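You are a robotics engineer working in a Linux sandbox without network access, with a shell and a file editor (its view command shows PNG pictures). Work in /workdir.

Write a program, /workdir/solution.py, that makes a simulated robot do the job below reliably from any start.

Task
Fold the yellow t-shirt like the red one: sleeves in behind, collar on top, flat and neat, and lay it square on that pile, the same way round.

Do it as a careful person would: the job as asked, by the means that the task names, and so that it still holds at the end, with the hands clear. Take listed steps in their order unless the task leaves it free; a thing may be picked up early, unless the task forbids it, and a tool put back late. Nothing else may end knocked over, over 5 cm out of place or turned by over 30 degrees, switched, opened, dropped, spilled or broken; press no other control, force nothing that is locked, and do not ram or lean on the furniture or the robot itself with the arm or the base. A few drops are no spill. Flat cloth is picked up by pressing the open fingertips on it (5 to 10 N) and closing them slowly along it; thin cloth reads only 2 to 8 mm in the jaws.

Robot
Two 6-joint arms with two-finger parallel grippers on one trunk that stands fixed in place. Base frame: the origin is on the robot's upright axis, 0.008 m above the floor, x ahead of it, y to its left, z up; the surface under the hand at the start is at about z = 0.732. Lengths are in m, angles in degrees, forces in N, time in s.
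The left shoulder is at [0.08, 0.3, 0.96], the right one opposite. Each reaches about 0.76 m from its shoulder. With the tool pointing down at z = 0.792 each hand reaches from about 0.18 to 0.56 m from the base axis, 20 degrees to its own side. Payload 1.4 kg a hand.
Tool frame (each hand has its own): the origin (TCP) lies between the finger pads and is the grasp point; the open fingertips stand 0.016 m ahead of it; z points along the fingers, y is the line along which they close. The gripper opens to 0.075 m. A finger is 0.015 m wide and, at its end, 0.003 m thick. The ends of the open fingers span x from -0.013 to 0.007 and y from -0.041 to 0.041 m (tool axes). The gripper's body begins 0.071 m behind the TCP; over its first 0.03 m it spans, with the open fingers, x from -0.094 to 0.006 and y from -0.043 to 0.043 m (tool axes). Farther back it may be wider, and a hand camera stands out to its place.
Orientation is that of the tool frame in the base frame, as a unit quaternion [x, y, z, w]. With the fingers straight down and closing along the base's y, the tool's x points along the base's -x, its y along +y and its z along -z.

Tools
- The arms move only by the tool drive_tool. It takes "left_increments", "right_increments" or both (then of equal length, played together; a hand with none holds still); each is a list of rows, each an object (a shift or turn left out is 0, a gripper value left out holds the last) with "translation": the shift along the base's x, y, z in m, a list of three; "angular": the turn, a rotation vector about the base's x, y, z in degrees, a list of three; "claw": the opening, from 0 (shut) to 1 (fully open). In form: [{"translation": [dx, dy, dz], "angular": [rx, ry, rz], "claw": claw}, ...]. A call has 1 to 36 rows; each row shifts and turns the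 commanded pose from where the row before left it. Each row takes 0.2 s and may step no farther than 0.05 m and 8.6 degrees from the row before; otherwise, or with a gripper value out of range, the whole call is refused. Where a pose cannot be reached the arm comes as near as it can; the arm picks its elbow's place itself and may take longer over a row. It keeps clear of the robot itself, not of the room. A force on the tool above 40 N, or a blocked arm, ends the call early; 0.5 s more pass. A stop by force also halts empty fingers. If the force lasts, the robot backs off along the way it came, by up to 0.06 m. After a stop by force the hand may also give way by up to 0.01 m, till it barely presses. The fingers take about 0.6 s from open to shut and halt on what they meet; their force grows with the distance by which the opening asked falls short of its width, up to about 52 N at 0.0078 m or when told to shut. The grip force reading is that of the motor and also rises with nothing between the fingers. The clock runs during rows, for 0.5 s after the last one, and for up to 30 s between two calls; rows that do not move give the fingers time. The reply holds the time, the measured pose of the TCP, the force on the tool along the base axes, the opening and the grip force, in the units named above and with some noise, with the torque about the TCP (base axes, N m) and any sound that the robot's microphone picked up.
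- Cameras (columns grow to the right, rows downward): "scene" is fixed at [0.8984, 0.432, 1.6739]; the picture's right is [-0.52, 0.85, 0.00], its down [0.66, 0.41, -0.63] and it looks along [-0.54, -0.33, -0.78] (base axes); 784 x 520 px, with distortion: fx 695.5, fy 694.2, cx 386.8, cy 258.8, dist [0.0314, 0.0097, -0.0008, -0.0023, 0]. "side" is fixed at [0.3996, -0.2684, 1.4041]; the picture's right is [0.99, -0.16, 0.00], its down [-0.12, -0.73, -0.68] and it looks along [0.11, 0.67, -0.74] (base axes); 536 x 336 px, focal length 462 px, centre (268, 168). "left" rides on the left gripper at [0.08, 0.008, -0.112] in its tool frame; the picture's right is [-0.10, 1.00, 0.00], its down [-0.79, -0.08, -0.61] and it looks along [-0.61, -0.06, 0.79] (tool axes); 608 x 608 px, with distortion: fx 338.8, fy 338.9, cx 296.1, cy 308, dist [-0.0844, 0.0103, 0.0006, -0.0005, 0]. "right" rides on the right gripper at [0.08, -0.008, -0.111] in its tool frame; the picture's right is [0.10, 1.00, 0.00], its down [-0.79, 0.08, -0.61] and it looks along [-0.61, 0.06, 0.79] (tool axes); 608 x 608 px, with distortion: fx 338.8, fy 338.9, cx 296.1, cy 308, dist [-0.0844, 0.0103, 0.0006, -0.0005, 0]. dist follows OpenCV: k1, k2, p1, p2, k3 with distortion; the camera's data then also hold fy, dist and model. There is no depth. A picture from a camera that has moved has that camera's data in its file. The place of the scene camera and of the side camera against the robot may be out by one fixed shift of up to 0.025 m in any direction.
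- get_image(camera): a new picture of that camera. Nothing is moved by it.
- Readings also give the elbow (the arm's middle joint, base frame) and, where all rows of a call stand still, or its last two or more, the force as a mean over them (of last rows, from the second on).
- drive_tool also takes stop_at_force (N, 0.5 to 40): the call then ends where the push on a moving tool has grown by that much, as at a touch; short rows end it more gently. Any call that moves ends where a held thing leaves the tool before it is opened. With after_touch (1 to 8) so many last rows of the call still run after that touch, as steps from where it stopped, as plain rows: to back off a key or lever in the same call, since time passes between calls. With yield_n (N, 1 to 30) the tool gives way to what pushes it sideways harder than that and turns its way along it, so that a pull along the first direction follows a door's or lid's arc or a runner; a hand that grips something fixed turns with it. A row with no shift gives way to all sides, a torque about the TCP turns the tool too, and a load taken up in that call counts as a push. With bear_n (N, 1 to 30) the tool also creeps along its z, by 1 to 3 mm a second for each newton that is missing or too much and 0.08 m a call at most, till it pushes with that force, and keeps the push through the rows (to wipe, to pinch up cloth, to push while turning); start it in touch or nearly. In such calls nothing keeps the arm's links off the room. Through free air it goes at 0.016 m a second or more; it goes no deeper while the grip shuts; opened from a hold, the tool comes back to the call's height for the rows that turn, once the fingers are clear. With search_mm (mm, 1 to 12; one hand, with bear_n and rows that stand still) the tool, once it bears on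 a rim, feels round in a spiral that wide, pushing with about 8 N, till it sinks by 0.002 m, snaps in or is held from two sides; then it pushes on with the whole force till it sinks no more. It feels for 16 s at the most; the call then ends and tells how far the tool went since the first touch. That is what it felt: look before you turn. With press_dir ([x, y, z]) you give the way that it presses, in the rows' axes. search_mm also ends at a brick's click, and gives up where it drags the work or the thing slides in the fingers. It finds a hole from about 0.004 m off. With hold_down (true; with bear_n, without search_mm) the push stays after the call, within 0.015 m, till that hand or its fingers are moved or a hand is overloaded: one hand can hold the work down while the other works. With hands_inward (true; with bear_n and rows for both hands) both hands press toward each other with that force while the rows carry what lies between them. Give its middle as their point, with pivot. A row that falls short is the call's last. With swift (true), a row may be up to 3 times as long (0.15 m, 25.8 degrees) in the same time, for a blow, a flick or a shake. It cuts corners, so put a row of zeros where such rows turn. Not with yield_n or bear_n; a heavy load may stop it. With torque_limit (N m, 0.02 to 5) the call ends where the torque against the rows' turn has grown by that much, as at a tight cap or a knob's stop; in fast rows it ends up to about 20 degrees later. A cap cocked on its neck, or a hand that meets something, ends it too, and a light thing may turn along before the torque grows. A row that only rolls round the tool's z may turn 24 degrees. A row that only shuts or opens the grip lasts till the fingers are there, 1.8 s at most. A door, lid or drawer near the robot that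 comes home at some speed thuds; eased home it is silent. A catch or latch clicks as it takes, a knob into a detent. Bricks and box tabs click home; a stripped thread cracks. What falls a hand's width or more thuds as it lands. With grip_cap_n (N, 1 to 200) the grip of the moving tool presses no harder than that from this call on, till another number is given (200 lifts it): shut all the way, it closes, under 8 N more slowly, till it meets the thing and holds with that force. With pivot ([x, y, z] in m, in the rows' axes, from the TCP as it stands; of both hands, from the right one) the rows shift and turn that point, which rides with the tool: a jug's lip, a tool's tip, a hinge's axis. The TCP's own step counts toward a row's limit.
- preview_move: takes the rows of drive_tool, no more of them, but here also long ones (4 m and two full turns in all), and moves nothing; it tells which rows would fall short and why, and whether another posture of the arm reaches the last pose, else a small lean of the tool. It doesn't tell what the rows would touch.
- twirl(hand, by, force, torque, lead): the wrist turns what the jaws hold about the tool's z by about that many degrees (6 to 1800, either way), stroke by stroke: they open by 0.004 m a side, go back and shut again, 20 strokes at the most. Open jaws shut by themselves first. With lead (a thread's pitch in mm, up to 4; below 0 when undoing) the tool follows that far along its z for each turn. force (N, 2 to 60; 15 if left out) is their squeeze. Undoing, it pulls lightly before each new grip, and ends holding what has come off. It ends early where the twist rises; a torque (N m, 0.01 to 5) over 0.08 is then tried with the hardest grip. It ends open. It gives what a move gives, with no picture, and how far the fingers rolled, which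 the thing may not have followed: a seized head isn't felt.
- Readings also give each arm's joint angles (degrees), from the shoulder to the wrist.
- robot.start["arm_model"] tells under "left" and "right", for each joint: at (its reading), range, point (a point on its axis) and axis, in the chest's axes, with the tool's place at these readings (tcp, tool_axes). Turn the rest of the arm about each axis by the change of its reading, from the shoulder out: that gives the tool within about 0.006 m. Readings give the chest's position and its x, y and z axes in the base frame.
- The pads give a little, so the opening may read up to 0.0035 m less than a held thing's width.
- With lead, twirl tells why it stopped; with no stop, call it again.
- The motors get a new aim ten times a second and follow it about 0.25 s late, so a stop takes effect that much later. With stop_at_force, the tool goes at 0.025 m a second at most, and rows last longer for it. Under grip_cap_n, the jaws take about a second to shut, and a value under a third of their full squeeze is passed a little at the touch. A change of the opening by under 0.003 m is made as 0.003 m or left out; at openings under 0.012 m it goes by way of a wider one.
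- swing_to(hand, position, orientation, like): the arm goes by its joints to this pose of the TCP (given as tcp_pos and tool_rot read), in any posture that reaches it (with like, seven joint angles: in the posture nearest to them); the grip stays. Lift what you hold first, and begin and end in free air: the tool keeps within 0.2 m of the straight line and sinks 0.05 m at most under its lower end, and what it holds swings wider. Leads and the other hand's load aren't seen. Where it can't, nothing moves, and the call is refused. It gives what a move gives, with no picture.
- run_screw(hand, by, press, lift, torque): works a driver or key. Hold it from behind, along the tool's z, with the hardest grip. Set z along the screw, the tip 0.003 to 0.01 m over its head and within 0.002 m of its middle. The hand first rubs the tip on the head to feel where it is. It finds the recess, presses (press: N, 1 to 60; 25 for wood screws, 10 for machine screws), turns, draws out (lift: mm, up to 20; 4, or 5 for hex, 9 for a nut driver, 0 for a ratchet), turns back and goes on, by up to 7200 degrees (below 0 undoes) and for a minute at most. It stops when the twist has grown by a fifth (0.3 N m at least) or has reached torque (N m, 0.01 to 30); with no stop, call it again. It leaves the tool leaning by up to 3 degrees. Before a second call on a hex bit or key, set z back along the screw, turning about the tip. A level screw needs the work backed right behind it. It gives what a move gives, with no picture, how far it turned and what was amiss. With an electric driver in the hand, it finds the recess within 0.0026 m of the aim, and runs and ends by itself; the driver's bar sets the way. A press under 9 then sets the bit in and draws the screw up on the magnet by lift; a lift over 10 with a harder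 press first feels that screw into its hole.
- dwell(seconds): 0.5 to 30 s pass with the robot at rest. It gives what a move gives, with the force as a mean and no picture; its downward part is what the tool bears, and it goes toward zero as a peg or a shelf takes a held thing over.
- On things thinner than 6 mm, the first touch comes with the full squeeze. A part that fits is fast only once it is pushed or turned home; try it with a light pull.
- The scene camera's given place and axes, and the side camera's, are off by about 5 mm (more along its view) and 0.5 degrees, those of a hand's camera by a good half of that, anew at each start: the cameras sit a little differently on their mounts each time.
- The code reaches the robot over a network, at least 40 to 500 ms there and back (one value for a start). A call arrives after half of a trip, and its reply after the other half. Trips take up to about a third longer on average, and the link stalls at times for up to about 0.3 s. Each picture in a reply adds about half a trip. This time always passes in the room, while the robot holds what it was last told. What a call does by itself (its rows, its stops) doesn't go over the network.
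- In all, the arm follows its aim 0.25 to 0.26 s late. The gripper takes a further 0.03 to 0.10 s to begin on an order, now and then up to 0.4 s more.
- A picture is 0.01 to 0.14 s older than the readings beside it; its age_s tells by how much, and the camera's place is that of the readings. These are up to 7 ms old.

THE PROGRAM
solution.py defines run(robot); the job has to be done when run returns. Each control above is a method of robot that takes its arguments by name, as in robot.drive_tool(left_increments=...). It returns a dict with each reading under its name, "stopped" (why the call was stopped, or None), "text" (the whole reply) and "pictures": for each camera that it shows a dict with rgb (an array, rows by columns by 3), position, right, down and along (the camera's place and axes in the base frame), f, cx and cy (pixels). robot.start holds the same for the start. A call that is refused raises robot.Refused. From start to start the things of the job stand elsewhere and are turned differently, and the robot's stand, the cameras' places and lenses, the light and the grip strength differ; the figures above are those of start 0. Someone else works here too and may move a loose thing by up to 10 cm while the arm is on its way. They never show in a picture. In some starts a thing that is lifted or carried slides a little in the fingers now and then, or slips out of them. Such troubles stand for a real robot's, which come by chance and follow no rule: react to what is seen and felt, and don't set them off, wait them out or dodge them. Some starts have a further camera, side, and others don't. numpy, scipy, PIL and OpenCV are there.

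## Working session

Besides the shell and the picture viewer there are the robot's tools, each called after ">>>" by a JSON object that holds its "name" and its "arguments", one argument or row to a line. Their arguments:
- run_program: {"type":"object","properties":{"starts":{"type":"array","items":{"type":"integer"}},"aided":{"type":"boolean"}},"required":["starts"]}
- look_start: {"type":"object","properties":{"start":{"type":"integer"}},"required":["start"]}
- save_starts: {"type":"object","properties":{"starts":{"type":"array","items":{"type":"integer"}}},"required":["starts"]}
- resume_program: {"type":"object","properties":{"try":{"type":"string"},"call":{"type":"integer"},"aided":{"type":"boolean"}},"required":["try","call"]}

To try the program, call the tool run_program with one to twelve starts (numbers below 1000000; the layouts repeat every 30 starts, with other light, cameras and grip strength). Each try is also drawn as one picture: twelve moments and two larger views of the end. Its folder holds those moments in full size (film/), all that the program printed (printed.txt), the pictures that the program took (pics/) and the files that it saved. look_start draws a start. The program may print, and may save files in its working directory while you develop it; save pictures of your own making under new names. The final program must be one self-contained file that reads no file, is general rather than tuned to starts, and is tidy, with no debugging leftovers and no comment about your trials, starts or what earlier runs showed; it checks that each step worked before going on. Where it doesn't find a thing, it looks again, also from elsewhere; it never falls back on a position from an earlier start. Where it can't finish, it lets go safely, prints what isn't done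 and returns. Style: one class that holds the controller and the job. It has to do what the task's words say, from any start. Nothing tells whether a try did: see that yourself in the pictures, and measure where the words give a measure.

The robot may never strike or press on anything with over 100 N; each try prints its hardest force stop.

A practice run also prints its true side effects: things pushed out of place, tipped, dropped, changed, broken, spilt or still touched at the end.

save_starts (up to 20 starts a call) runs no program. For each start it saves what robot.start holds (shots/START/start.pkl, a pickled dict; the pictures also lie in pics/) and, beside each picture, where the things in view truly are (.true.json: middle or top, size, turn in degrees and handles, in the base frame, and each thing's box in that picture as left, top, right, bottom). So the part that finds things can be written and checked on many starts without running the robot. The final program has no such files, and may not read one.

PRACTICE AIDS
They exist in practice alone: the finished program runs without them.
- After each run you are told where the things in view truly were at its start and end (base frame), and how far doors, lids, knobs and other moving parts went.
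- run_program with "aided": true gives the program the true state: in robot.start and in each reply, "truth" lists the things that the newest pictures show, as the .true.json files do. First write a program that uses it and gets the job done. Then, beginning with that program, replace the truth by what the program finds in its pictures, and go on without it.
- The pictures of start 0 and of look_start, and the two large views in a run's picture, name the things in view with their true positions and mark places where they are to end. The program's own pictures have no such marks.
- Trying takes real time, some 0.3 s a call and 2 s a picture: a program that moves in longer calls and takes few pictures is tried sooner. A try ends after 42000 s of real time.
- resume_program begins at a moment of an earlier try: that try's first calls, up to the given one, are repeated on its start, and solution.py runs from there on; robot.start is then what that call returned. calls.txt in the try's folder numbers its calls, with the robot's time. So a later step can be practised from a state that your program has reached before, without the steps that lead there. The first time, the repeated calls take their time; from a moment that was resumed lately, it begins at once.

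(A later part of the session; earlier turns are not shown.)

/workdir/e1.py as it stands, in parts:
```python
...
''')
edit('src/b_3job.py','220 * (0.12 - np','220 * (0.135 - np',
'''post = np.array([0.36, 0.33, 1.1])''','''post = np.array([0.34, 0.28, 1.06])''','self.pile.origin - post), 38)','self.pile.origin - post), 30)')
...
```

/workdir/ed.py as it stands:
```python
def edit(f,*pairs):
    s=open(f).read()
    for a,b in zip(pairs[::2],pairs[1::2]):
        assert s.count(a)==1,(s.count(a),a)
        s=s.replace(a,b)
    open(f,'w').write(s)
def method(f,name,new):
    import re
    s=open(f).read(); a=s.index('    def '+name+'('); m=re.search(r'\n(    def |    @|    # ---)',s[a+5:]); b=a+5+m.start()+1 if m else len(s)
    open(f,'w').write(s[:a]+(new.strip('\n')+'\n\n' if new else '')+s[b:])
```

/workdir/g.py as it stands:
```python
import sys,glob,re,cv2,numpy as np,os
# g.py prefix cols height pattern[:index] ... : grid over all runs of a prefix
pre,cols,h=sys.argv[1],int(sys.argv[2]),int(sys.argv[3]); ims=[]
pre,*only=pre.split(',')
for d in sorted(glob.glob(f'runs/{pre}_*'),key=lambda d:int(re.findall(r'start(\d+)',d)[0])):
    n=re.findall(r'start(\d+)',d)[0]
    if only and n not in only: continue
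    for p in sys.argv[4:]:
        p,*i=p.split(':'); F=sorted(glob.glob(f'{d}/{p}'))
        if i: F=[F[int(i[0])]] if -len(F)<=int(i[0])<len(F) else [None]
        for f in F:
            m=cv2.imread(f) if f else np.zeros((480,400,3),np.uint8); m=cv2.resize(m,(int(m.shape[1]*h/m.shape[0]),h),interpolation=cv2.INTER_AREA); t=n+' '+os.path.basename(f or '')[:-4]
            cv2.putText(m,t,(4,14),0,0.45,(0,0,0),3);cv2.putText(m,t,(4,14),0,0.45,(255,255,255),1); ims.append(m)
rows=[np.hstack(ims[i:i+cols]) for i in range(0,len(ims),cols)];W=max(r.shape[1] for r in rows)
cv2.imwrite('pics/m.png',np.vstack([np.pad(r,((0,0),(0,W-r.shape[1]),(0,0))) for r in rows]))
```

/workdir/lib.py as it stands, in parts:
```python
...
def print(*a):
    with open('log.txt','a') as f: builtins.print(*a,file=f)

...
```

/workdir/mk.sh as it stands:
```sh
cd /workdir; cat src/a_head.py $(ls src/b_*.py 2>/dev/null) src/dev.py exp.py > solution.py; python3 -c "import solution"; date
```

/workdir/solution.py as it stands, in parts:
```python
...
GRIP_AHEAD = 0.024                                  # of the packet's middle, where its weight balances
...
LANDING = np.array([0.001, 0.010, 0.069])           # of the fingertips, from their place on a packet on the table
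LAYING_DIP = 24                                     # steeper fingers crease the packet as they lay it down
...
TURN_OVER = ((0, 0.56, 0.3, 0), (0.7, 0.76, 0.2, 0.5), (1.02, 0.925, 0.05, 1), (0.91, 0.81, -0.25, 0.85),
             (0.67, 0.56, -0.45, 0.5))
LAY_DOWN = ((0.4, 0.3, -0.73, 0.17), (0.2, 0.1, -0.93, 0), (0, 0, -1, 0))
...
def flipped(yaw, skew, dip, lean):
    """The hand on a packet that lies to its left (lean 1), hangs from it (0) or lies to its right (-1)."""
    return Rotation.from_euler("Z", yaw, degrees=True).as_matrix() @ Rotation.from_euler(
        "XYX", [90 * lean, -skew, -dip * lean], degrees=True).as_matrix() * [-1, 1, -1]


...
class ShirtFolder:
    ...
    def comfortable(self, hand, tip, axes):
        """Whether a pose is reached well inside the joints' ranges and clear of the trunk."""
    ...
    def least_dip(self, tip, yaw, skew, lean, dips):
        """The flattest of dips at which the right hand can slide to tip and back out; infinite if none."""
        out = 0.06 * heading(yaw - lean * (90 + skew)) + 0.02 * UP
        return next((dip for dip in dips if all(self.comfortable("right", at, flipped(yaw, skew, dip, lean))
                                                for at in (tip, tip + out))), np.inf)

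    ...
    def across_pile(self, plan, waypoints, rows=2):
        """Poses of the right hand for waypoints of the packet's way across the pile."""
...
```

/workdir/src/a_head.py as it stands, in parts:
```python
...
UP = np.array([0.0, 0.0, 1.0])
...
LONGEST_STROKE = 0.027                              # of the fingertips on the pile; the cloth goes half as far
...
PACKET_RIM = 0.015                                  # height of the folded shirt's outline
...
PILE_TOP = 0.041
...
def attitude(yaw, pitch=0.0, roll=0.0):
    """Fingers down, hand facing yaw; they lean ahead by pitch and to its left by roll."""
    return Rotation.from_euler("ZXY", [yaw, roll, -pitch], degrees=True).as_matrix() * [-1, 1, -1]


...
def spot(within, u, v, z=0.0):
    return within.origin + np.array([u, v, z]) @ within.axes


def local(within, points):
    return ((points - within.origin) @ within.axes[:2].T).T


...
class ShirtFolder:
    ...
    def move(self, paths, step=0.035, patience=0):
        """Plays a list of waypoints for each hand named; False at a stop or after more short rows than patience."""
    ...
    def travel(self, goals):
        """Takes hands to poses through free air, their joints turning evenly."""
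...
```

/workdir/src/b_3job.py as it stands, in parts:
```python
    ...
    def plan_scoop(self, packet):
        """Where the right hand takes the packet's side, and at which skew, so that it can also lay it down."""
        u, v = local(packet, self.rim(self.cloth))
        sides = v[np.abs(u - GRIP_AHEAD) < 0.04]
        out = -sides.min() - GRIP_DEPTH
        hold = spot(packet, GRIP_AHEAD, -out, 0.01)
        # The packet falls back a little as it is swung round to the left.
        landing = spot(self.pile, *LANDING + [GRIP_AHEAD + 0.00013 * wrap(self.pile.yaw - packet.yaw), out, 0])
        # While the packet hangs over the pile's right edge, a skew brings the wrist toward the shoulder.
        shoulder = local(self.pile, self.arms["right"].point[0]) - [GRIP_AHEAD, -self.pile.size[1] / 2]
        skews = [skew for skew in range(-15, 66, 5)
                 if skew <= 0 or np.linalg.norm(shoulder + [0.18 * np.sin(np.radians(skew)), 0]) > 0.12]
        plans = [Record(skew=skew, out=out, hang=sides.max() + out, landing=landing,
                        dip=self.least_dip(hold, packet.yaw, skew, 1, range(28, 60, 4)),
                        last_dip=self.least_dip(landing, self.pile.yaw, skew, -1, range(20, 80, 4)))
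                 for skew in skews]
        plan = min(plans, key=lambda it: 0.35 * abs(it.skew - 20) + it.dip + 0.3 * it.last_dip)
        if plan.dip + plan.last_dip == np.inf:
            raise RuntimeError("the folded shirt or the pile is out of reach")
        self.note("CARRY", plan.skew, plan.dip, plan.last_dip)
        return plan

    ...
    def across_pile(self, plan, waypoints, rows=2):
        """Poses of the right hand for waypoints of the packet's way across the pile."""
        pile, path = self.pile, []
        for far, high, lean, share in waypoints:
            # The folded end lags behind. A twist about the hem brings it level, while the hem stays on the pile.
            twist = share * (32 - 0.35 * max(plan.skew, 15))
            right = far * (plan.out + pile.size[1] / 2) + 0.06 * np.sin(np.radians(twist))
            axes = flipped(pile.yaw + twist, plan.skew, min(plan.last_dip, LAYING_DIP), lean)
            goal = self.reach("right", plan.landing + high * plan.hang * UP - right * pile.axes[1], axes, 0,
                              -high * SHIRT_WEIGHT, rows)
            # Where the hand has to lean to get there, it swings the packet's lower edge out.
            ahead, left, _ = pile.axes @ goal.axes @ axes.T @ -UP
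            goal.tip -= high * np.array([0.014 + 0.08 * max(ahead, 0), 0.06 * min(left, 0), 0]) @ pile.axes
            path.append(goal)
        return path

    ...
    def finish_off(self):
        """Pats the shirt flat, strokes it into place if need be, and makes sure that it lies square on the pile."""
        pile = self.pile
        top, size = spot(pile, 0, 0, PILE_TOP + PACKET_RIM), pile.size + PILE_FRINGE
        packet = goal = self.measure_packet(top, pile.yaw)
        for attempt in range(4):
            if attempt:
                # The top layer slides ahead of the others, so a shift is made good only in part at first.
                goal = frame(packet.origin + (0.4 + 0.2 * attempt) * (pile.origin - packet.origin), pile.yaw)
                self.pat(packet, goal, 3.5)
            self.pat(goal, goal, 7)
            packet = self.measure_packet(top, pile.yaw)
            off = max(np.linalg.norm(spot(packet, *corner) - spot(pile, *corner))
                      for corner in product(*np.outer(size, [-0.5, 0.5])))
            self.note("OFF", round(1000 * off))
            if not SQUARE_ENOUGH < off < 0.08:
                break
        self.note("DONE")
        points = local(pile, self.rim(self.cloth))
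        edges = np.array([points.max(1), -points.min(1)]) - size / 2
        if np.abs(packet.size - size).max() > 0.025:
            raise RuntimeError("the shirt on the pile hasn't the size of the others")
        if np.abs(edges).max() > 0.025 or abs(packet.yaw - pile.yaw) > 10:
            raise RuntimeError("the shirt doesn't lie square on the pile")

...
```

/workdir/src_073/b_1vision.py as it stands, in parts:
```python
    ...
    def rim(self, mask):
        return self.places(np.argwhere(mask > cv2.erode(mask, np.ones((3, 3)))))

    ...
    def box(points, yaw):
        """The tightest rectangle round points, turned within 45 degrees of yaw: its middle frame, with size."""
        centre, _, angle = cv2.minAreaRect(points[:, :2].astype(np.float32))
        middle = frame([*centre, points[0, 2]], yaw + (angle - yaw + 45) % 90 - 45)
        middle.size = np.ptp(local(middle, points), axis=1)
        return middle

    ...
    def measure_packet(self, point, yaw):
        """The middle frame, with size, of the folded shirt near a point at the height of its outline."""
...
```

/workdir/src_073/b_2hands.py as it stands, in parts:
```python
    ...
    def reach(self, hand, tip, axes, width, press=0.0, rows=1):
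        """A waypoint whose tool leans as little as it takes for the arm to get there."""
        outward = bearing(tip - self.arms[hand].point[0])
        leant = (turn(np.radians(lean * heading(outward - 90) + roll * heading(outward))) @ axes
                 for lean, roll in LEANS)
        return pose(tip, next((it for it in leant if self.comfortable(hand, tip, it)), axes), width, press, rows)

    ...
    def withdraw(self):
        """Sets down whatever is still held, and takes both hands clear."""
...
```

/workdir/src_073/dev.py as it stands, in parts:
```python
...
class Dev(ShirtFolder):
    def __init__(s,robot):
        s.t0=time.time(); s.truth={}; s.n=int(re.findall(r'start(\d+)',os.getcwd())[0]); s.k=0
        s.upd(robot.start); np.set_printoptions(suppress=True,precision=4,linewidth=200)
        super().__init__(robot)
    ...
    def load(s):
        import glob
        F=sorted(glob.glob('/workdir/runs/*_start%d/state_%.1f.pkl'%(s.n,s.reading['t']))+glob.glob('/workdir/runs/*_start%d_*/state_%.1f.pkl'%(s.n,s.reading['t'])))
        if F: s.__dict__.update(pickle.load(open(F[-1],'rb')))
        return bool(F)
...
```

```bash
cd /workdir && python3 ev.py 075; cmp solution.py final_073.py && cmp solution.py runs/075_start4195/solution.py && echo same; cat runs/07[345]_*/printed.txt | wc -c; grep -n 'open(\|imread\|imwrite\|pickle\|print(\|self.note\|^class \|truth' solution.py; grep -n '#' solution.py | grep -iv -- '-----' | grep -i 'start \|trial\|run \|try \|tried'; ls -d runs/*_start40[0-3][0-9] runs/*_start4[01][0-9]5 | sed 's/.*start//' | sort -u | wc -l; ls -d runs/*_start4[01]?? | cut -c6-8 | sort | uniq -c
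```

```text
4026 off [-3  3] yaw -1 size [199 180] edges [ 4 -3 -4  3] worst size/edge [0 4] 
4027 off [-10   9] yaw 1 size [196 180] edges [  9 -11 -10   9] worst size/edge [ 3 11] 
4028 off [ 5 -3] yaw 1 size [195 174] edges [-7  3  0 -6] worst size/edge [6 7] 
4029 off [ 3 -3] yaw 6 size [196 180] edges [-4  5  6  2] worst size/edge [3 6] 
4030 off [ 0 -1] yaw 1 size [196 192] edges [-3  0  7  6] worst size/edge [12  7] 
4031 off [20  7] yaw 2 size [192 182] edges [-24  18  -5   8] worst size/edge [ 7 24] 
4045 off [1 6] yaw 0 size [208 181] edges [ 3  6 -5  6] worst size/edge [9 6] 
4075 off [2 4] yaw 0 size [209 188] edges [3 7 1 8] worst size/edge [10  8] 
4105 off [-1 -2] yaw 0 size [209 187] edges [6 4 5 1] worst size/edge [10  6] 
4135 off [ 1 -1] yaw 0 size [190 190] edges [-6 -3  6  4] worst size/edge [10  6] 
4165 off [2 1] yaw -1 size [198 189] edges [-2  3  4  4] worst size/edge [9 4] 
4195 off [-3 -2] yaw 0 size [198 186] edges [ 2 -3  5  1] worst size/edge [6 5] 
same
0
124:class ShirtFolder:
1136:            print(f"Not done: the shirt doesn't lie neatly folded on the pile ({trouble}).")
36
     12 073
     12 074
     12 075
```

View /workdir/pics/m.png

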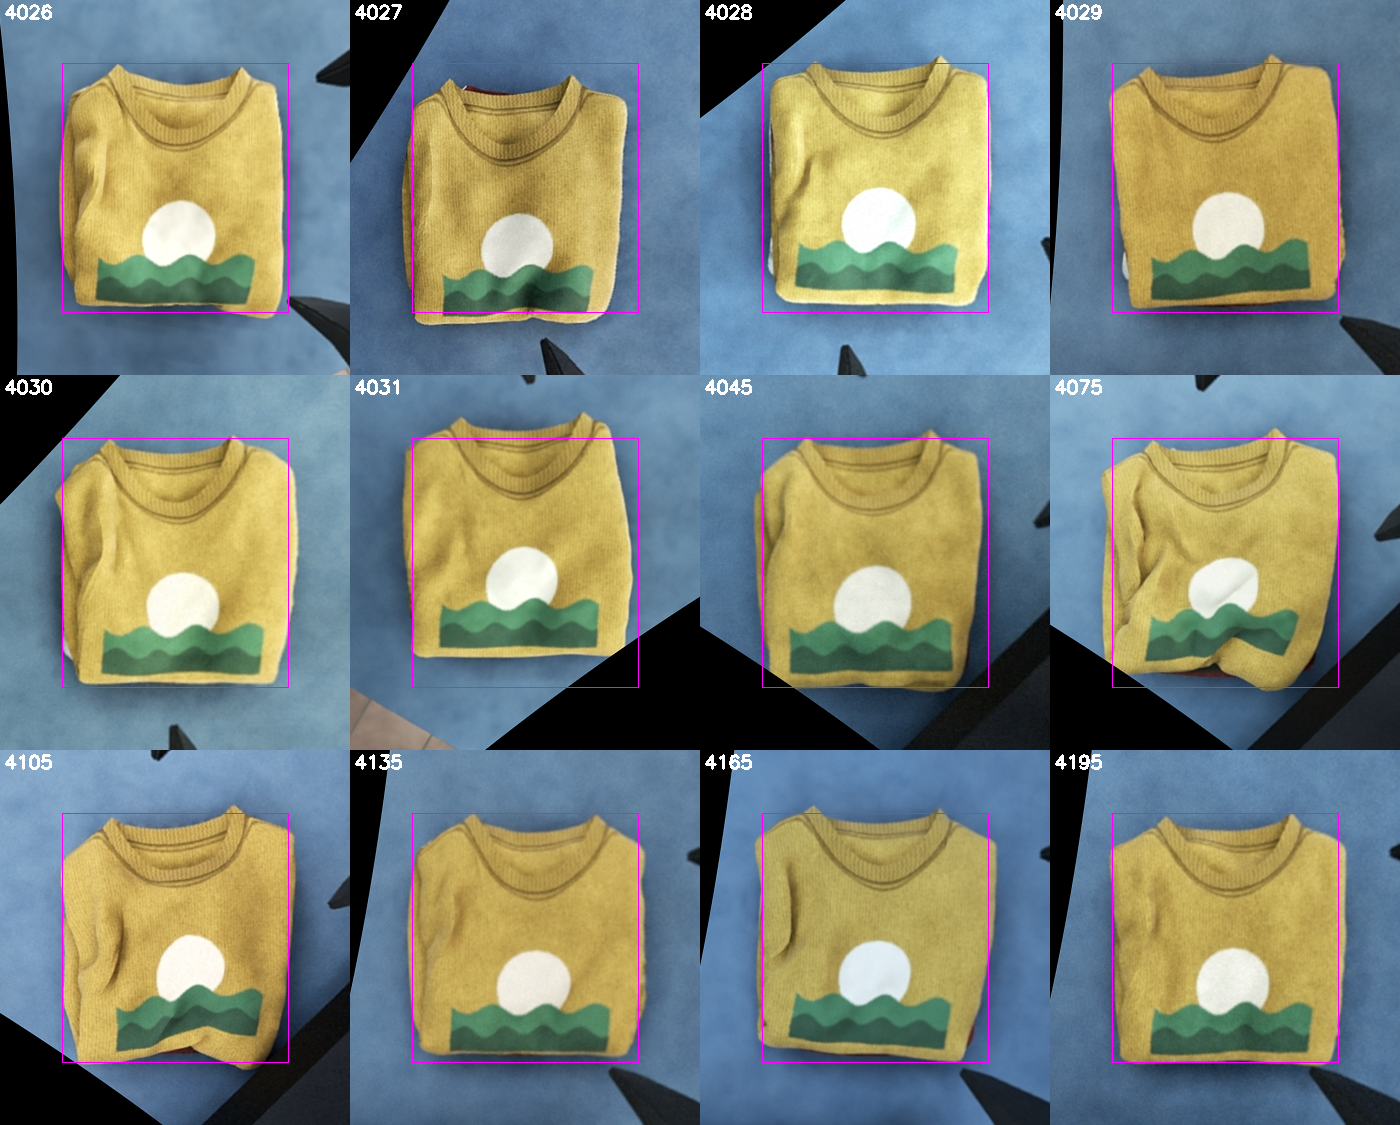

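```bash
cd /workdir && python3 - <<'E'
import cv2,glob,json,numpy as np
rows=[]
for n,p in ((4075,(0.282,-0.272,0.775)),(4105,(0.281,-0.273,0.775)),(4031,(0.365,-0.484,0.78))):
    d=f'runs/075_start{n}'; o=[]
    j=json.load(open(d+'/pics/000_scene.json')); W=cv2.imread(d+'/pics/000_scene.png').shape[1]
    q=(np.array(p)-j['position'])@np.array([j['right'],j['down'],j['along']]).T
    for f in sorted(glob.glob(d+'/film/*.png'))[-2:]:
        im=cv2.imread(f); s=im.shape[1]/W; x,y=(q[:2]/q[2]*j['f']+[j['cx'],j['cy']])*s; h=int(j['f']*s*0.17/q[2])
        o.append(cv2.resize(cv2.getRectSubPix(im,(2*h,2*h),(float(np.clip(x,0,im.shape[1]-1)),float(np.clip(y,0,im.shape[0]-1)))),(400,400),interpolation=cv2.INTER_CUBIC))
    o.append(cv2.resize(cv2.imread(sorted(glob.glob(d+'/pics/*right.png'))[-1]),(400,400),interpolation=cv2.INTER_AREA))
    o.append(cv2.imread(d+'/film.png')[600:1000,760:1160])
    rows.append(np.hstack(o))
cv2.imwrite('pics/m.png',np.vstack(rows))
E
```

```text
(no output)
```

View /workdir/pics/m.png

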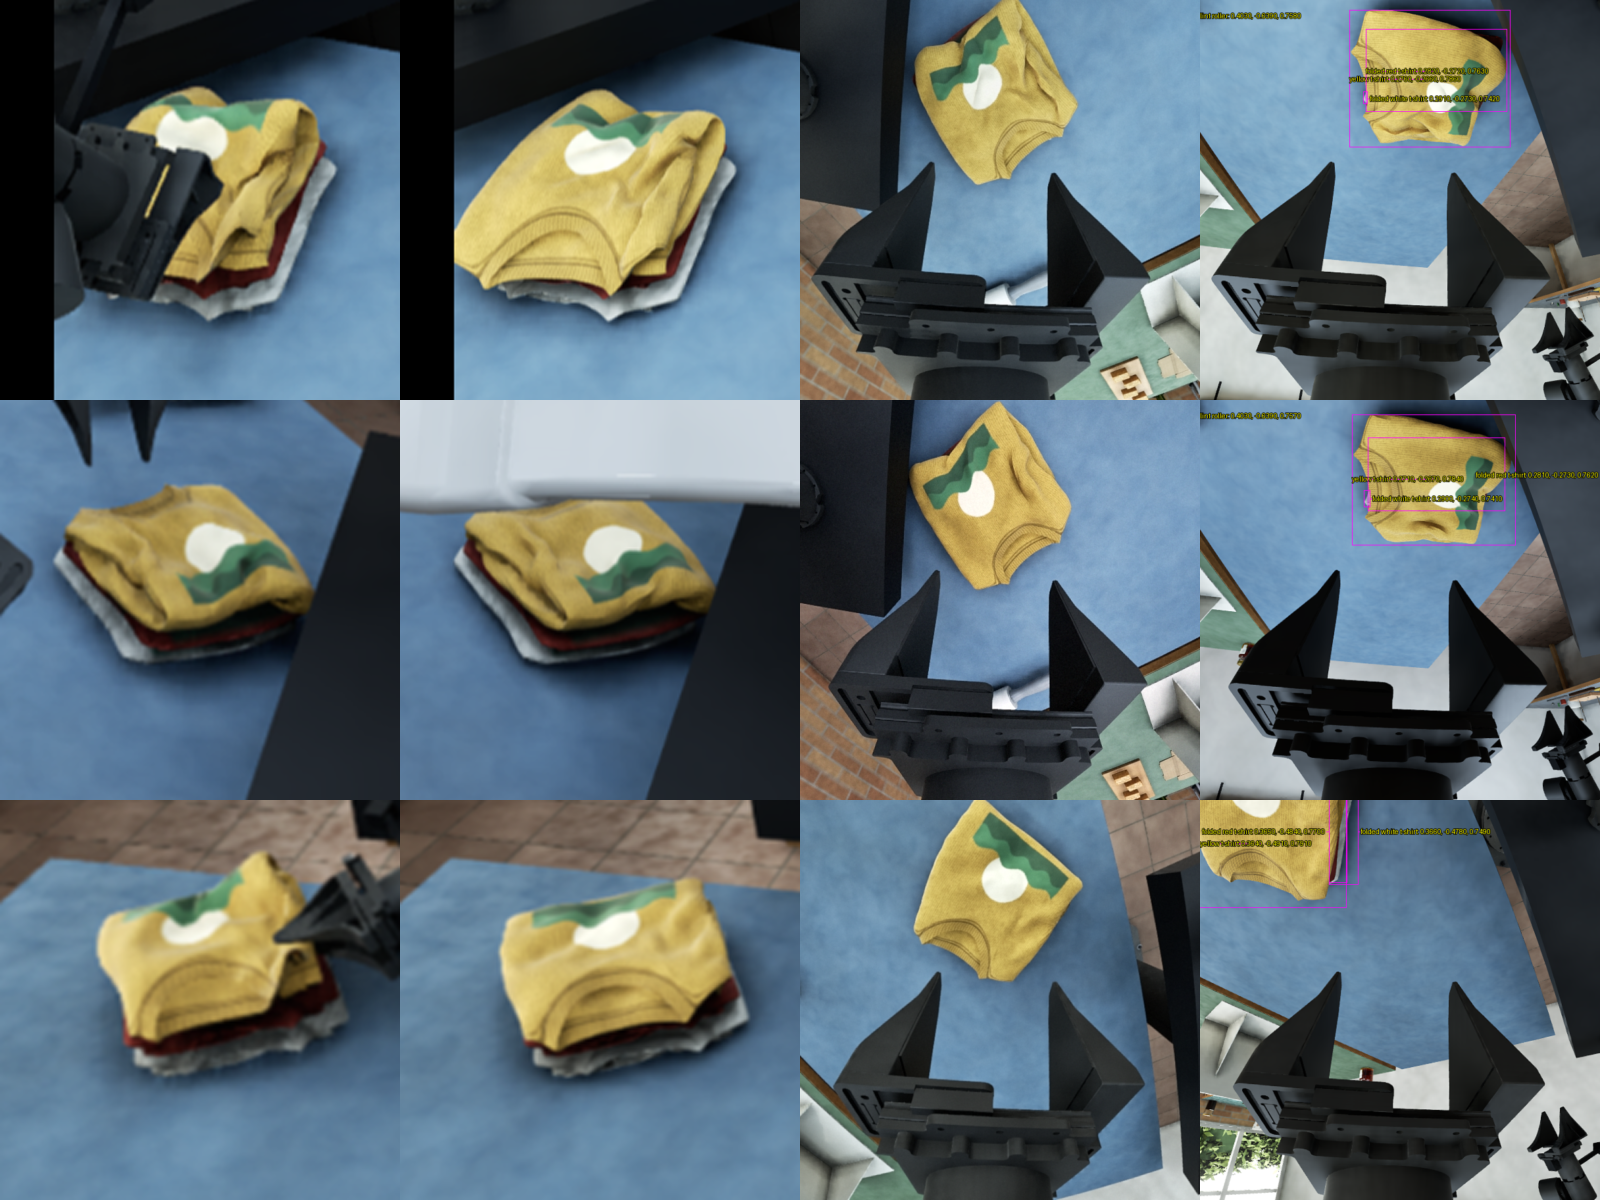

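```bash
cd /workdir && cat > exp.py <<'E'
SHOW=()
BASE={}
V={}
def spread(s,packet,spots,press,w0,w1):
    by_shoulder = np.linalg.norm(local(packet, s.arms["right"].point[0])) < 0.27
    axes, path = attitude(packet.yaw, -22 if by_shoulder else 0), []
    for u,v,side in spots:
        a,b=spot(packet,u,v,PILE_TOP),spot(packet,u,v+side*(w1-w0)/2,PILE_TOP)
        path+=[s.reach('right',at+z*UP,axes,w,push,rows) for at,z,w,push,rows in ((a,.085,w0,0,2),(a,.062,w0,0,1),(a,.007,w0,press,4),(b,.007,w1,press,3),(b,.007,w1,press,2),(b,.085,w1,0,4))]
    if s.travel({"right": path[0]}): s.move({"right": path[1:]}, patience=8)
def finish_off(s):
    try: ShirtFolder.finish_off(s)
    except RuntimeError as e: print(e)
    top=spot(s.pile,0,0,PILE_TOP+PACKET_RIM); k=s.box(s.rim(s.cloth),s.pile.yaw)
    spread(s,k,[(u,k.size[1]/2-0.048,1) for u in (0.03,-0.015)],3.5,0.05,0.068); k=s.measure_packet(top,s.pile.yaw)
    spread(s,k,[(-0.065,-0.005,0)],4,0.05,0.074); s.measure_packet(top,s.pile.yaw)
Dev.finish_off=finish_off
def resumed(c):
    c.finish_off(); c.withdraw()
E
sh mk.sh
```

```text
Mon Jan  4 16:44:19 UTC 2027
```

>>> {"name": "run_program", "arguments": {
  "starts": [4075,4105,4045,4014,4016,4005,4030,4165],
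  "aided": true
}}

```text
start 4075: the program ran to its end; ended at 322 s after 164 calls; force stops 0; side effects: none; picture: runs/076_start4075/film.png
truly, at the start (base frame, m): yellow t-shirt middle [0.625, -0.015, 0.734], its own corners (two of the hem, then the upper outer ends) [[0.371, -0.016, 0.734], [0.548, 0.227, 0.735], [0.842, 0.111, 0.735], [0.571, -0.261, 0.735]], the middle of its top edge [0.77, -0.121, 0.734], 100% lying open; folded red t-shirt middle [0.282, -0.273, 0.763], turned -134.0 degrees; folded white t-shirt middle [0.291, -0.273, 0.742], turned -137.0 degrees
truly, at the end (base frame, m): yellow t-shirt middle [0.272, -0.266, 0.783], its own corners (two of the hem, then the upper outer ends) [[0.362, -0.298, 0.781], [0.242, -0.364, 0.735], [0.305, -0.277, 0.782], [0.266, -0.274, 0.778]], the middle of its top edge [0.345, -0.337, 0.774], 30% lying open; folded red t-shirt middle [0.282, -0.27, 0.763], turned -134.0 degrees; folded white t-shirt middle [0.291, -0.271, 0.742], turned -136.0 degrees; lint roller middle [0.403, -0.639, 0.758], turned -138.0 degrees

start 4105: the program ran to its end; ended at 288 s after 164 calls; force stops 0; side effects: none; picture: runs/076_start4105/film.png
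truly, at the start (base frame, m): yellow t-shirt middle [0.625, -0.015, 0.734], its own corners (two of the hem, then the upper outer ends) [[0.371, -0.016, 0.733], [0.548, 0.227, 0.734], [0.842, 0.111, 0.735], [0.571, -0.261, 0.735]], the middle of its top edge [0.77, -0.121, 0.733], 100% lying open; folded red t-shirt middle [0.282, -0.273, 0.762], turned -134.0 degrees; folded white t-shirt middle [0.291, -0.273, 0.741], turned -137.0 degrees
truly, at the end (base frame, m): yellow t-shirt middle [0.268, -0.265, 0.785], its own corners (two of the hem, then the upper outer ends) [[0.357, -0.297, 0.781], [0.27, -0.351, 0.774], [0.309, -0.263, 0.783], [0.25, -0.305, 0.787]], the middle of its top edge [0.34, -0.342, 0.774], 29% lying open; folded red t-shirt middle [0.282, -0.272, 0.762], turned -134.0 degrees; folded white t-shirt middle [0.291, -0.273, 0.741], turned -137.0 degrees; lint roller middle [0.403, -0.639, 0.757], turned -138.0 degrees

start 4045: the program ran to its end; ended at 270 s after 153 calls; force stops 0; side effects: none; picture: runs/076_start4045/film.png
truly, at the start (base frame, m): yellow t-shirt middle [0.625, -0.015, 0.735], its own corners (two of the hem, then the upper outer ends) [[0.371, -0.016, 0.735], [0.548, 0.227, 0.736], [0.842, 0.111, 0.736], [0.571, -0.261, 0.736]], the middle of its top edge [0.77, -0.121, 0.735], 100% lying open; folded red t-shirt middle [0.282, -0.273, 0.764], turned -134.0 degrees; folded white t-shirt middle [0.291, -0.273, 0.743], turned -137.0 degrees
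truly, at the end (base frame, m): yellow t-shirt middle [0.276, -0.266, 0.786], its own corners (two of the hem, then the upper outer ends) [[0.374, -0.301, 0.779], [0.295, -0.316, 0.775], [0.306, -0.281, 0.784], [0.266, -0.278, 0.782]], the middle of its top edge [0.349, -0.34, 0.775], 29% lying open; folded red t-shirt middle [0.282, -0.272, 0.764], turned -134.0 degrees; folded white t-shirt middle [0.291, -0.273, 0.743], turned -137.0 degrees; lint roller middle [0.403, -0.639, 0.759], turned -138.0 degrees

start 4014: the program ran to its end; ended at 338 s after 164 calls; force stops 0; side effects: none; picture: runs/076_start4014/film.png
truly, at the start (base frame, m): yellow t-shirt middle [0.379, 0.011, 0.739], its own corners (two of the hem, then the upper outer ends) [[0.179, -0.147, 0.739], [0.169, 0.154, 0.739], [0.472, 0.244, 0.74], [0.488, -0.216, 0.74]], the middle of its top edge [0.559, 0.017, 0.738], 100% lying open; folded red t-shirt middle [0.347, -0.402, 0.767], turned -121.0 degrees; folded white t-shirt middle [0.349, -0.398, 0.747], turned -124.0 degrees
truly, at the end (base frame, m): yellow t-shirt middle [0.336, -0.399, 0.787], its own corners (two of the hem, then the upper outer ends) [[0.42, -0.432, 0.783], [0.36, -0.514, 0.778], [0.379, -0.39, 0.791], [0.337, -0.449, 0.789]], the middle of its top edge [0.423, -0.444, 0.782], 31% lying open; folded red t-shirt middle [0.348, -0.401, 0.767], turned -121.0 degrees; folded white t-shirt middle [0.349, -0.398, 0.747], turned -124.0 degrees

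start 4016: the program ran to its end; ended at 342 s after 175 calls; force stops 0; side effects: none; picture: runs/076_start4016/film.png
truly, at the start (base frame, m): yellow t-shirt middle [0.41, 0.099, 0.74], its own corners (two of the hem, then the upper outer ends) [[0.22, -0.07, 0.74], [0.192, 0.23, 0.74], [0.49, 0.337, 0.741], [0.532, -0.121, 0.741]], the middle of its top edge [0.589, 0.115, 0.74], 100% lying open; folded red t-shirt middle [0.315, -0.316, 0.768], turned -64.0 degrees; folded white t-shirt middle [0.317, -0.308, 0.748], turned -66.0 degrees
truly, at the end (base frame, m): yellow t-shirt middle [0.309, -0.316, 0.79], its own corners (two of the hem, then the upper outer ends) [[0.387, -0.256, 0.782], [0.41, -0.325, 0.785], [0.321, -0.281, 0.793], [0.336, -0.336, 0.784]], the middle of its top edge [0.397, -0.273, 0.782], 29% lying open; folded red t-shirt middle [0.314, -0.317, 0.768], turned -64.0 degrees; folded white t-shirt middle [0.317, -0.308, 0.748], turned -66.0 degrees

start 4005: the program ran to its end; ended at 273 s after 144 calls; force stops 0; side effects: none; picture: runs/076_start4005/film.png
truly, at the start (base frame, m): yellow t-shirt middle [0.512, 0.019, 0.751], its own corners (two of the hem, then the upper outer ends) [[0.324, -0.152, 0.751], [0.293, 0.147, 0.752], [0.589, 0.258, 0.752], [0.637, -0.2, 0.752]], the middle of its top edge [0.692, 0.037, 0.751], 100% lying open; folded red t-shirt middle [0.354, -0.411, 0.78], turned -115.0 degrees; folded white t-shirt middle [0.358, -0.409, 0.759], turned -118.0 degrees
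truly, at the end (base frame, m): yellow t-shirt middle [0.342, -0.41, 0.801], its own corners (two of the hem, then the upper outer ends) [[0.433, -0.419, 0.796], [0.393, -0.487, 0.805], [0.387, -0.398, 0.803], [0.356, -0.454, 0.803]], the middle of its top edge [0.429, -0.456, 0.791], 29% lying open; folded red t-shirt middle [0.354, -0.411, 0.78], turned -115.0 degrees; folded white t-shirt middle [0.358, -0.409, 0.759], turned -118.0 degrees

start 4030: the program ran to its end; ended at 276 s after 144 calls; force stops 0; side effects: none; picture: runs/076_start4030/film.png
truly, at the start (base frame, m): yellow t-shirt middle [0.483, -0.016, 0.747], its own corners (two of the hem, then the upper outer ends) [[0.273, -0.16, 0.747], [0.284, 0.141, 0.747], [0.592, 0.211, 0.748], [0.577, -0.249, 0.748]], the middle of its top edge [0.663, -0.022, 0.746], 100% lying open; folded red t-shirt middle [0.503, -0.448, 0.775], turned -56.0 degrees; folded white t-shirt middle [0.503, -0.446, 0.755], turned -59.0 degrees
truly, at the end (base frame, m): yellow t-shirt middle [0.493, -0.446, 0.797], its own corners (two of the hem, then the upper outer ends) [[0.554, -0.374, 0.794], [0.592, -0.443, 0.802], [0.518, -0.406, 0.797], [0.533, -0.463, 0.807]], the middle of its top edge [0.571, -0.384, 0.79], 29% lying open; folded red t-shirt middle [0.504, -0.448, 0.775], turned -56.0 degrees; folded white t-shirt middle [0.503, -0.446, 0.755], turned -59.0 degrees

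start 4165: the program ran to its end; ended at 305 s after 153 calls; force stops 0; side effects: none; picture: runs/076_start4165/film.png
truly, at the start (base frame, m): yellow t-shirt middle [0.431, 0.032, 0.747], its own corners (two of the hem, then the upper outer ends) [[0.252, -0.149, 0.747], [0.206, 0.149, 0.747], [0.496, 0.275, 0.748], [0.566, -0.18, 0.748]], the middle of its top edge [0.609, 0.059, 0.747], 100% lying open; folded red t-shirt middle [0.371, -0.393, 0.775], turned -89.0 degrees; folded white t-shirt middle [0.377, -0.387, 0.755], turned -92.0 degrees
truly, at the end (base frame, m): yellow t-shirt middle [0.364, -0.394, 0.797], its own corners (two of the hem, then the upper outer ends) [[0.454, -0.368, 0.79], [0.448, -0.434, 0.794], [0.399, -0.358, 0.803], [0.381, -0.421, 0.8]], the middle of its top edge [0.46, -0.397, 0.787], 27% lying open; folded red t-shirt middle [0.371, -0.393, 0.775], turned -89.0 degrees; folded white t-shirt middle [0.377, -0.387, 0.755], turned -92.0 degrees
```

```bash
cd /workdir && cp final_073.py solution.py; for d in runs/076_*; do echo $d $(grep 'TOP end' $d/log.txt | tail -3 | cut -d' ' -f4) $(grep ^END $d/log.txt | tail -3 | sed 's/END//; s/\[[^[]*$//') $(grep ^CARRY $d/log.txt); done; python3 g.py 076 6 270 'T*end*:-3' 'T*end*:-2' 'T*end*:-1'
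```

```text
runs/076_start4005 0.072 0.072 0.072 [-2 -5] -2 [198 188] [-2 -5] -2 [198 189] [-2 -5] -2 [198 189] CARRY 25 28 24
runs/076_start4014 0.070 0.070 0.067 [ -5 -11] -0 [200 202] [ -4 -11] -1 [201 203] [ -5 -11] -1 [199 203] CARRY 20 28 32
runs/076_start4016 0.070 0.070 0.071 [ 5 -1] -3 [194 192] [5 1] -3 [193 194] [4 1] -3 [194 194] CARRY 20 28 44
runs/076_start4030 0.074 0.073 0.072 [ 1 11] 1 [199 177] [ 1 10] 2 [199 176] [ 0 10] 1 [197 181] CARRY 20 28 20
runs/076_start4045 0.080 0.082 0.081 [-2 3] -3 [212 194] [-2 3] -1 [214 191] [-4 2] -0 [212 192] CARRY 20 28 56
runs/076_start4075 0.073 0.073 0.076 [ 1 -5] -1 [202 197] [ 1 -2] -1 [202 197] [ 1 -3] -1 [202 198] CARRY 20 28 56
runs/076_start4105 0.092 0.089 0.086 [-6 -7] 4 [207 189] [-3 -4] -0 [209 188] [-4 -5] 2 [210 190] CARRY 20 28 52
runs/076_start4165 0.072 0.072 0.072 [ 2 -3] 1 [191 180] [ 3 -2] 0 [190 182] [ 3 -3] 0 [190 184] CARRY 20 28 20
```

View /workdir/pics/m.png

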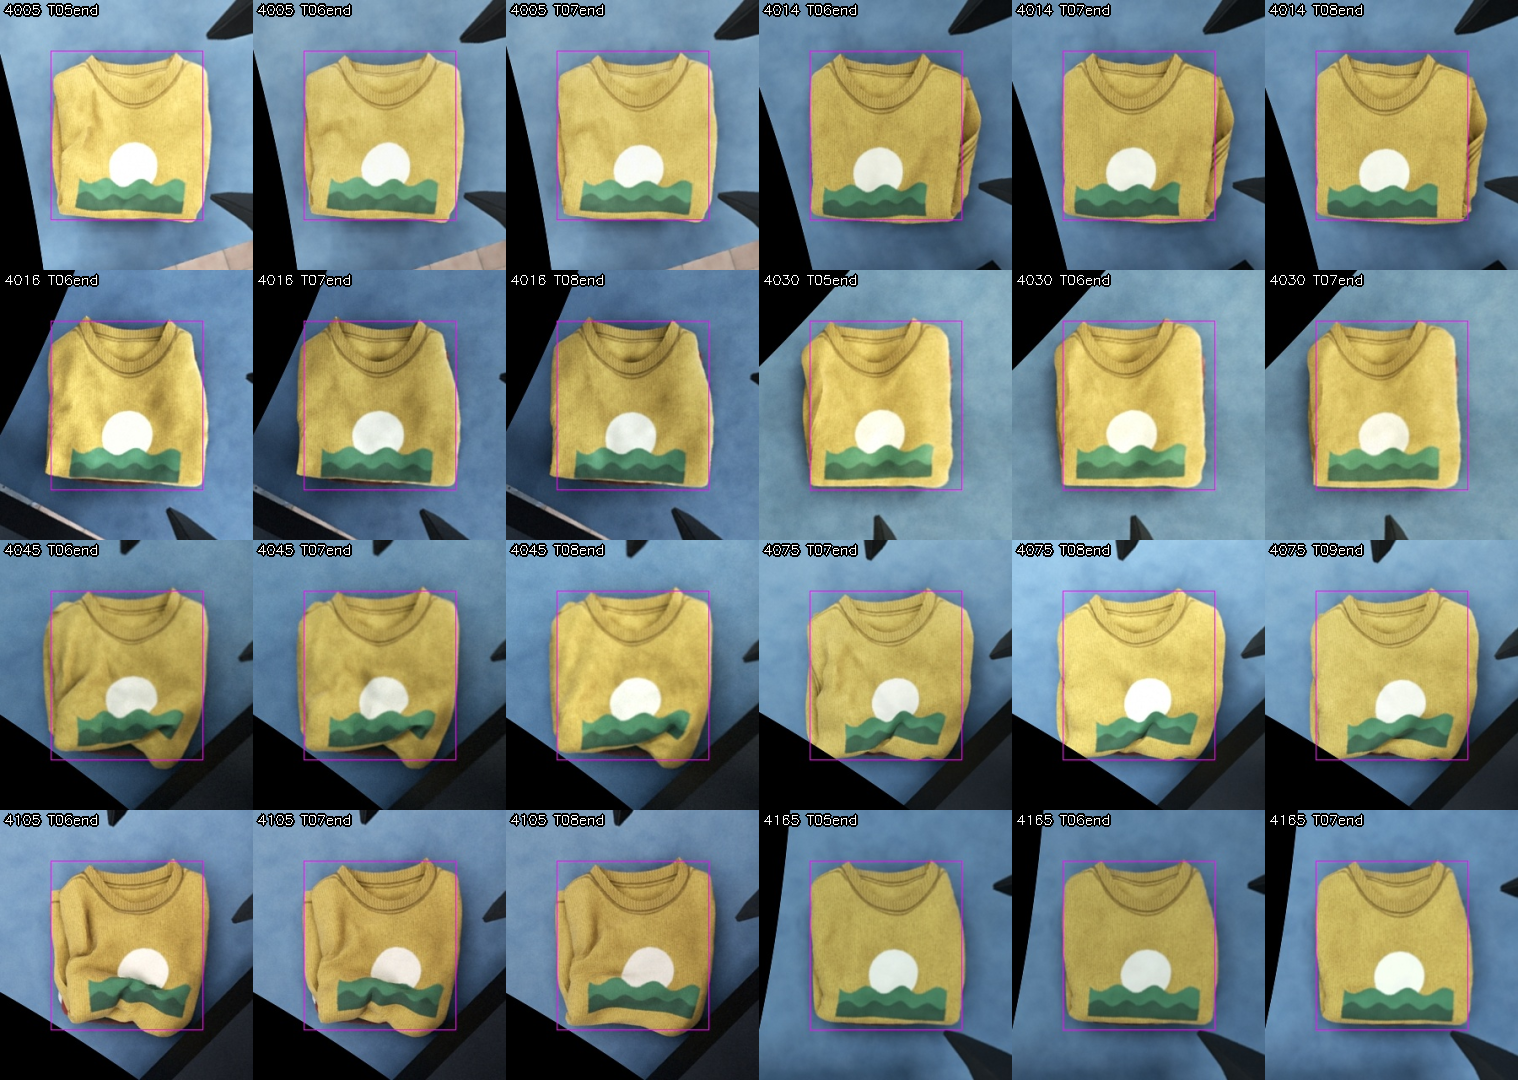

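```bash
cd /workdir && cat > apex.py <<'E'
import pickle,sys,glob,re,ast
from solution import *
mm=lambda a:(1000*np.array(a)).round().astype(int)
for n in (4075,4014,4016,4165):
    d=f'runs/076_start{n}'
    S=pickle.load(open(sorted(glob.glob(d+'/state*.pkl'),key=lambda f:float(f.split('_')[-1][:-4]))[-1],'rb'))
    c=ShirtFolder.__new__(ShirtFolder); c.__dict__.update(S)
    print(n,'yaw',round(c.pile.yaw),'shoulder',mm(local(c.pile,c.arms['right'].point[0])))
    for skew in ((-15,0,10,20,35) if n==4075 else (20,)):
        landing=spot(c.pile,*LANDING+[GRIP_AHEAD,0.036,0])
        plan=Record(skew=skew,out=0.036,hang=0.128,landing=landing,last_dip=c.least_dip(landing,c.pile.yaw,skew,-1,range(20,80,4)))
        W=TURN_OVER+LAY_DOWN; P=c.across_pile(plan,W); o=[]
        for w,p in zip(W,P):
            axes=flipped(c.pile.yaw+w[3]*(32-0.35*max(skew,15)),skew,min(plan.last_dip,LAYING_DIP),w[2])
            o.append(str(np.degrees(np.arcsin((c.pile.axes@p.axes@axes.T@-UP)[:2])).round().astype(int).tolist())+('' if c.comfortable('right',p.tip,p.axes) else '!'))
        print('  skew',skew,'last',plan.last_dip,*o)
E
python3 apex.py; grep -A1 '^carry' runs/076_start4075/log.txt runs/076_start4105/log.txt | cut -c28-200
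```

```text
4075 yaw -45 shoulder [-137 -172]
  skew -15 last 64 [0, 0] [0, 0] [0, 0] [0, 0] [0, 0] [8, 9] [15, 18] [16, 22]
  skew 0 last 60 [0, 0] [0, 0] [0, 0]! [0, 0] [0, 0] [3, 3] [13, 15] [16, 22]
  skew 10 last 60 [0, 0] [-3, -2] [-11, -5]! [0, 0]! [0, 0] [0, 0] [13, 15] [16, 22]
  skew 20 last 56 [0, 0] [-10, -7] [-18, -8]! [-11, -6] [0, 0] [0, 0] [8, 9] [14, 19]
  skew 35 last 48 [0, 0] [-19, -14] [-25, -20] [-21, -11] [0, 0] [0, 0] [3, 3] [9, 13]
4014 yaw -31 shoulder [-301  -58]
  skew 20 last 32 [0, 0] [0, 0] [0, 0] [0, 0] [0, 0] [0, 0] [0, 0] [0, 0]
4016 yaw 27 shoulder [-219  131]
  skew 20 last 44 [0, 0] [0, 0] [0, 0] [0, 0] [0, 0] [0, 0] [-7, 3] [-15, 5]
4165 yaw 0 shoulder [-310   95]
  skew 20 last 20 [0, 0] [0, 0] [0, 0] [0, 0] [0, 0] [0, 0] [0, 0] [0, 0]
carry t=201.2 real=594 
    r [ 0.3795 -0.197   0.112 ] err [ 4.1  2.6 -0.2] [-0.  -0.7  0.4] F [1.5, 1.6, -0.7] w 0.0083 21.1 q [ 13  -1 143   7  93  66]
carry t=204.9 real=648 
    r [ 0.2541 -0.3182  0.139 ] err [ 1.7  0.1 -1.1] [ 0.1 -0.3  0.1] F [-1.5, -1.4, -0.6] w 0.0083 20.4 q [ 17   2 131  58 122  45]
carry t=208.0 real=700 
    r [ 0.325  -0.2571  0.0689] err [ 0.9  0.4 -0.1] [ 0.   0.2 -0.1] F [-1.6, -1.1, 0.2] w 0.0083 20.7 q [ 26  51  90  82 128  80]

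carry t=215.9 real=671 
    r [ 0.3729 -0.2021  0.1092] err [3.2 2.7 0.4] [-0.2 -0.7  1.1] F [0.8, 0.5, -2.1] w 0.0077 48.9 q [ 13  -2 145   6  93  65]
carry t=219.6 real=730 
    r [ 0.2515 -0.3168  0.1333] err [ 1.2  3.1 -1.1] [ 0.8 -0.2  0.1] F [-1.7, -2.0, 0.7] w 0.0075 48.3 q [ 17   2 132  56 122  45]
carry t=222.7 real=774 
    r [ 0.3194 -0.2607  0.069 ] err [-0.8  0.3  0. ] [0.4 0.8 0.2] F [-1.9, -1.4, 1.0] w 0.0075 48.3 q [ 26  50  92  81 128  80]
```

```bash
cd /workdir && python3 - <<'E'
from ed import *
method('src/b_2hands.py','pat','''
    def stroke(self, packet, strokes, press, spread=0.0):
        """Makes strokes, (start, way), on the shirt on the pile with the right hand's fingertips, which may spread."""
        by_shoulder = np.linalg.norm(local(packet, self.arms["right"].point[0])) < 0.27
        axes = attitude(packet.yaw, -22 if by_shoulder else 0)
        stages = ((0, 0.085, 0, 2), (0, 0.062, 0, 1), (0, 0.007, press, 4), (1, 0.007, press, 2), (1, 0.007, press, 2),
                  (1, 0.085, 0, 4))
        path = [self.reach("right", start + share * way + (PILE_TOP + z) * UP, axes, 0.05 + share * spread, push, rows)
                for (start, way), (share, z, push, rows) in product(strokes, stages)]
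        if self.travel({"right": path[0]}):
            self.move({"right": path[1:]}, patience=8)

    def pat(self, packet, goal, press):
        """Pats the shirt on the pile all over, stroking it toward the frame goal."""
        strokes = []
        for at in product((0.054, -0.008, -0.07), (0.045, -0.045)):
            way = spot(goal, *at) - spot(packet, *at)
            strokes.append((spot(packet, *at), way * min(2, LONGEST_STROKE / (np.linalg.norm(way) + 1e-9))))
        # Pushed cloth buckles, so the strokes that pull go first.
        self.stroke(packet, sorted(strokes, key=lambda stroke: (packet.origin - stroke[0]) @ stroke[1]), press)

    def smooth(self, packet):
        """Spreads out the crease that the grip leaves along the left side of the shirt on the pile."""
        strokes = [(spot(packet, u, packet.size[1] / 2 - 0.048), 0.009 * packet.axes[1]) for u in (0.03, -0.015)]
        self.stroke(packet, strokes, 3.5, spread=0.018)
''')
edit('src/b_3job.py','''            self.pat(goal, goal, 7)
''','''            self.pat(goal, goal, 7)
            if not attempt:
                self.smooth(packet)
''','0.08 * max(ahead, 0)','0.08 * ahead',
'''if skew <= 0 or np.linalg.norm(shoulder + [0.18 * np.sin(np.radians(skew)), 0]) > 0.12]''','''if skew <= MAXS or np.linalg.norm(shoulder + [0.18 * np.sin(np.radians(skew)), 0]) > NEARS]''')
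import glob,json,re
T=set()
for f in glob.glob('runs/*/log.txt'):
    n=int(re.findall(r'start(\d+)',f)[0])
    if n%30==25 and 'NEAR' in open(f).read(): T.add(n)
for f in glob.glob('shots/*/pics/*.true.json'):
    n=int(f.split('/')[1])
    if n%30==25 and re.search(r'0\.62[45]\d*,\s*-0\.01[45]',open(f).read()): T.add(n)
print(sorted(T|{3025}))
E
```

```text
[25, 205, 355, 505, 565, 595, 625, 655, 2005, 3025, 4045, 4075, 4105]
```

```bash
cd /workdir && cat > exp.py <<'E'
SHOW=()
BASE=dict(MAXS=0,NEARS=0.12)
A={}; B=dict(NEARS=0.16); C=dict(NEARS=1,MAXS=-10)
V=dict(zip([25,205,355,4045, 505,565,595,4075, 625,655,2005,4105],[A]*4+[B]*4+[C]*4))
def resumed(c):
    c.finish_off(); c.withdraw()
E
sh mk.sh
```

```text
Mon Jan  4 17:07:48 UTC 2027
```

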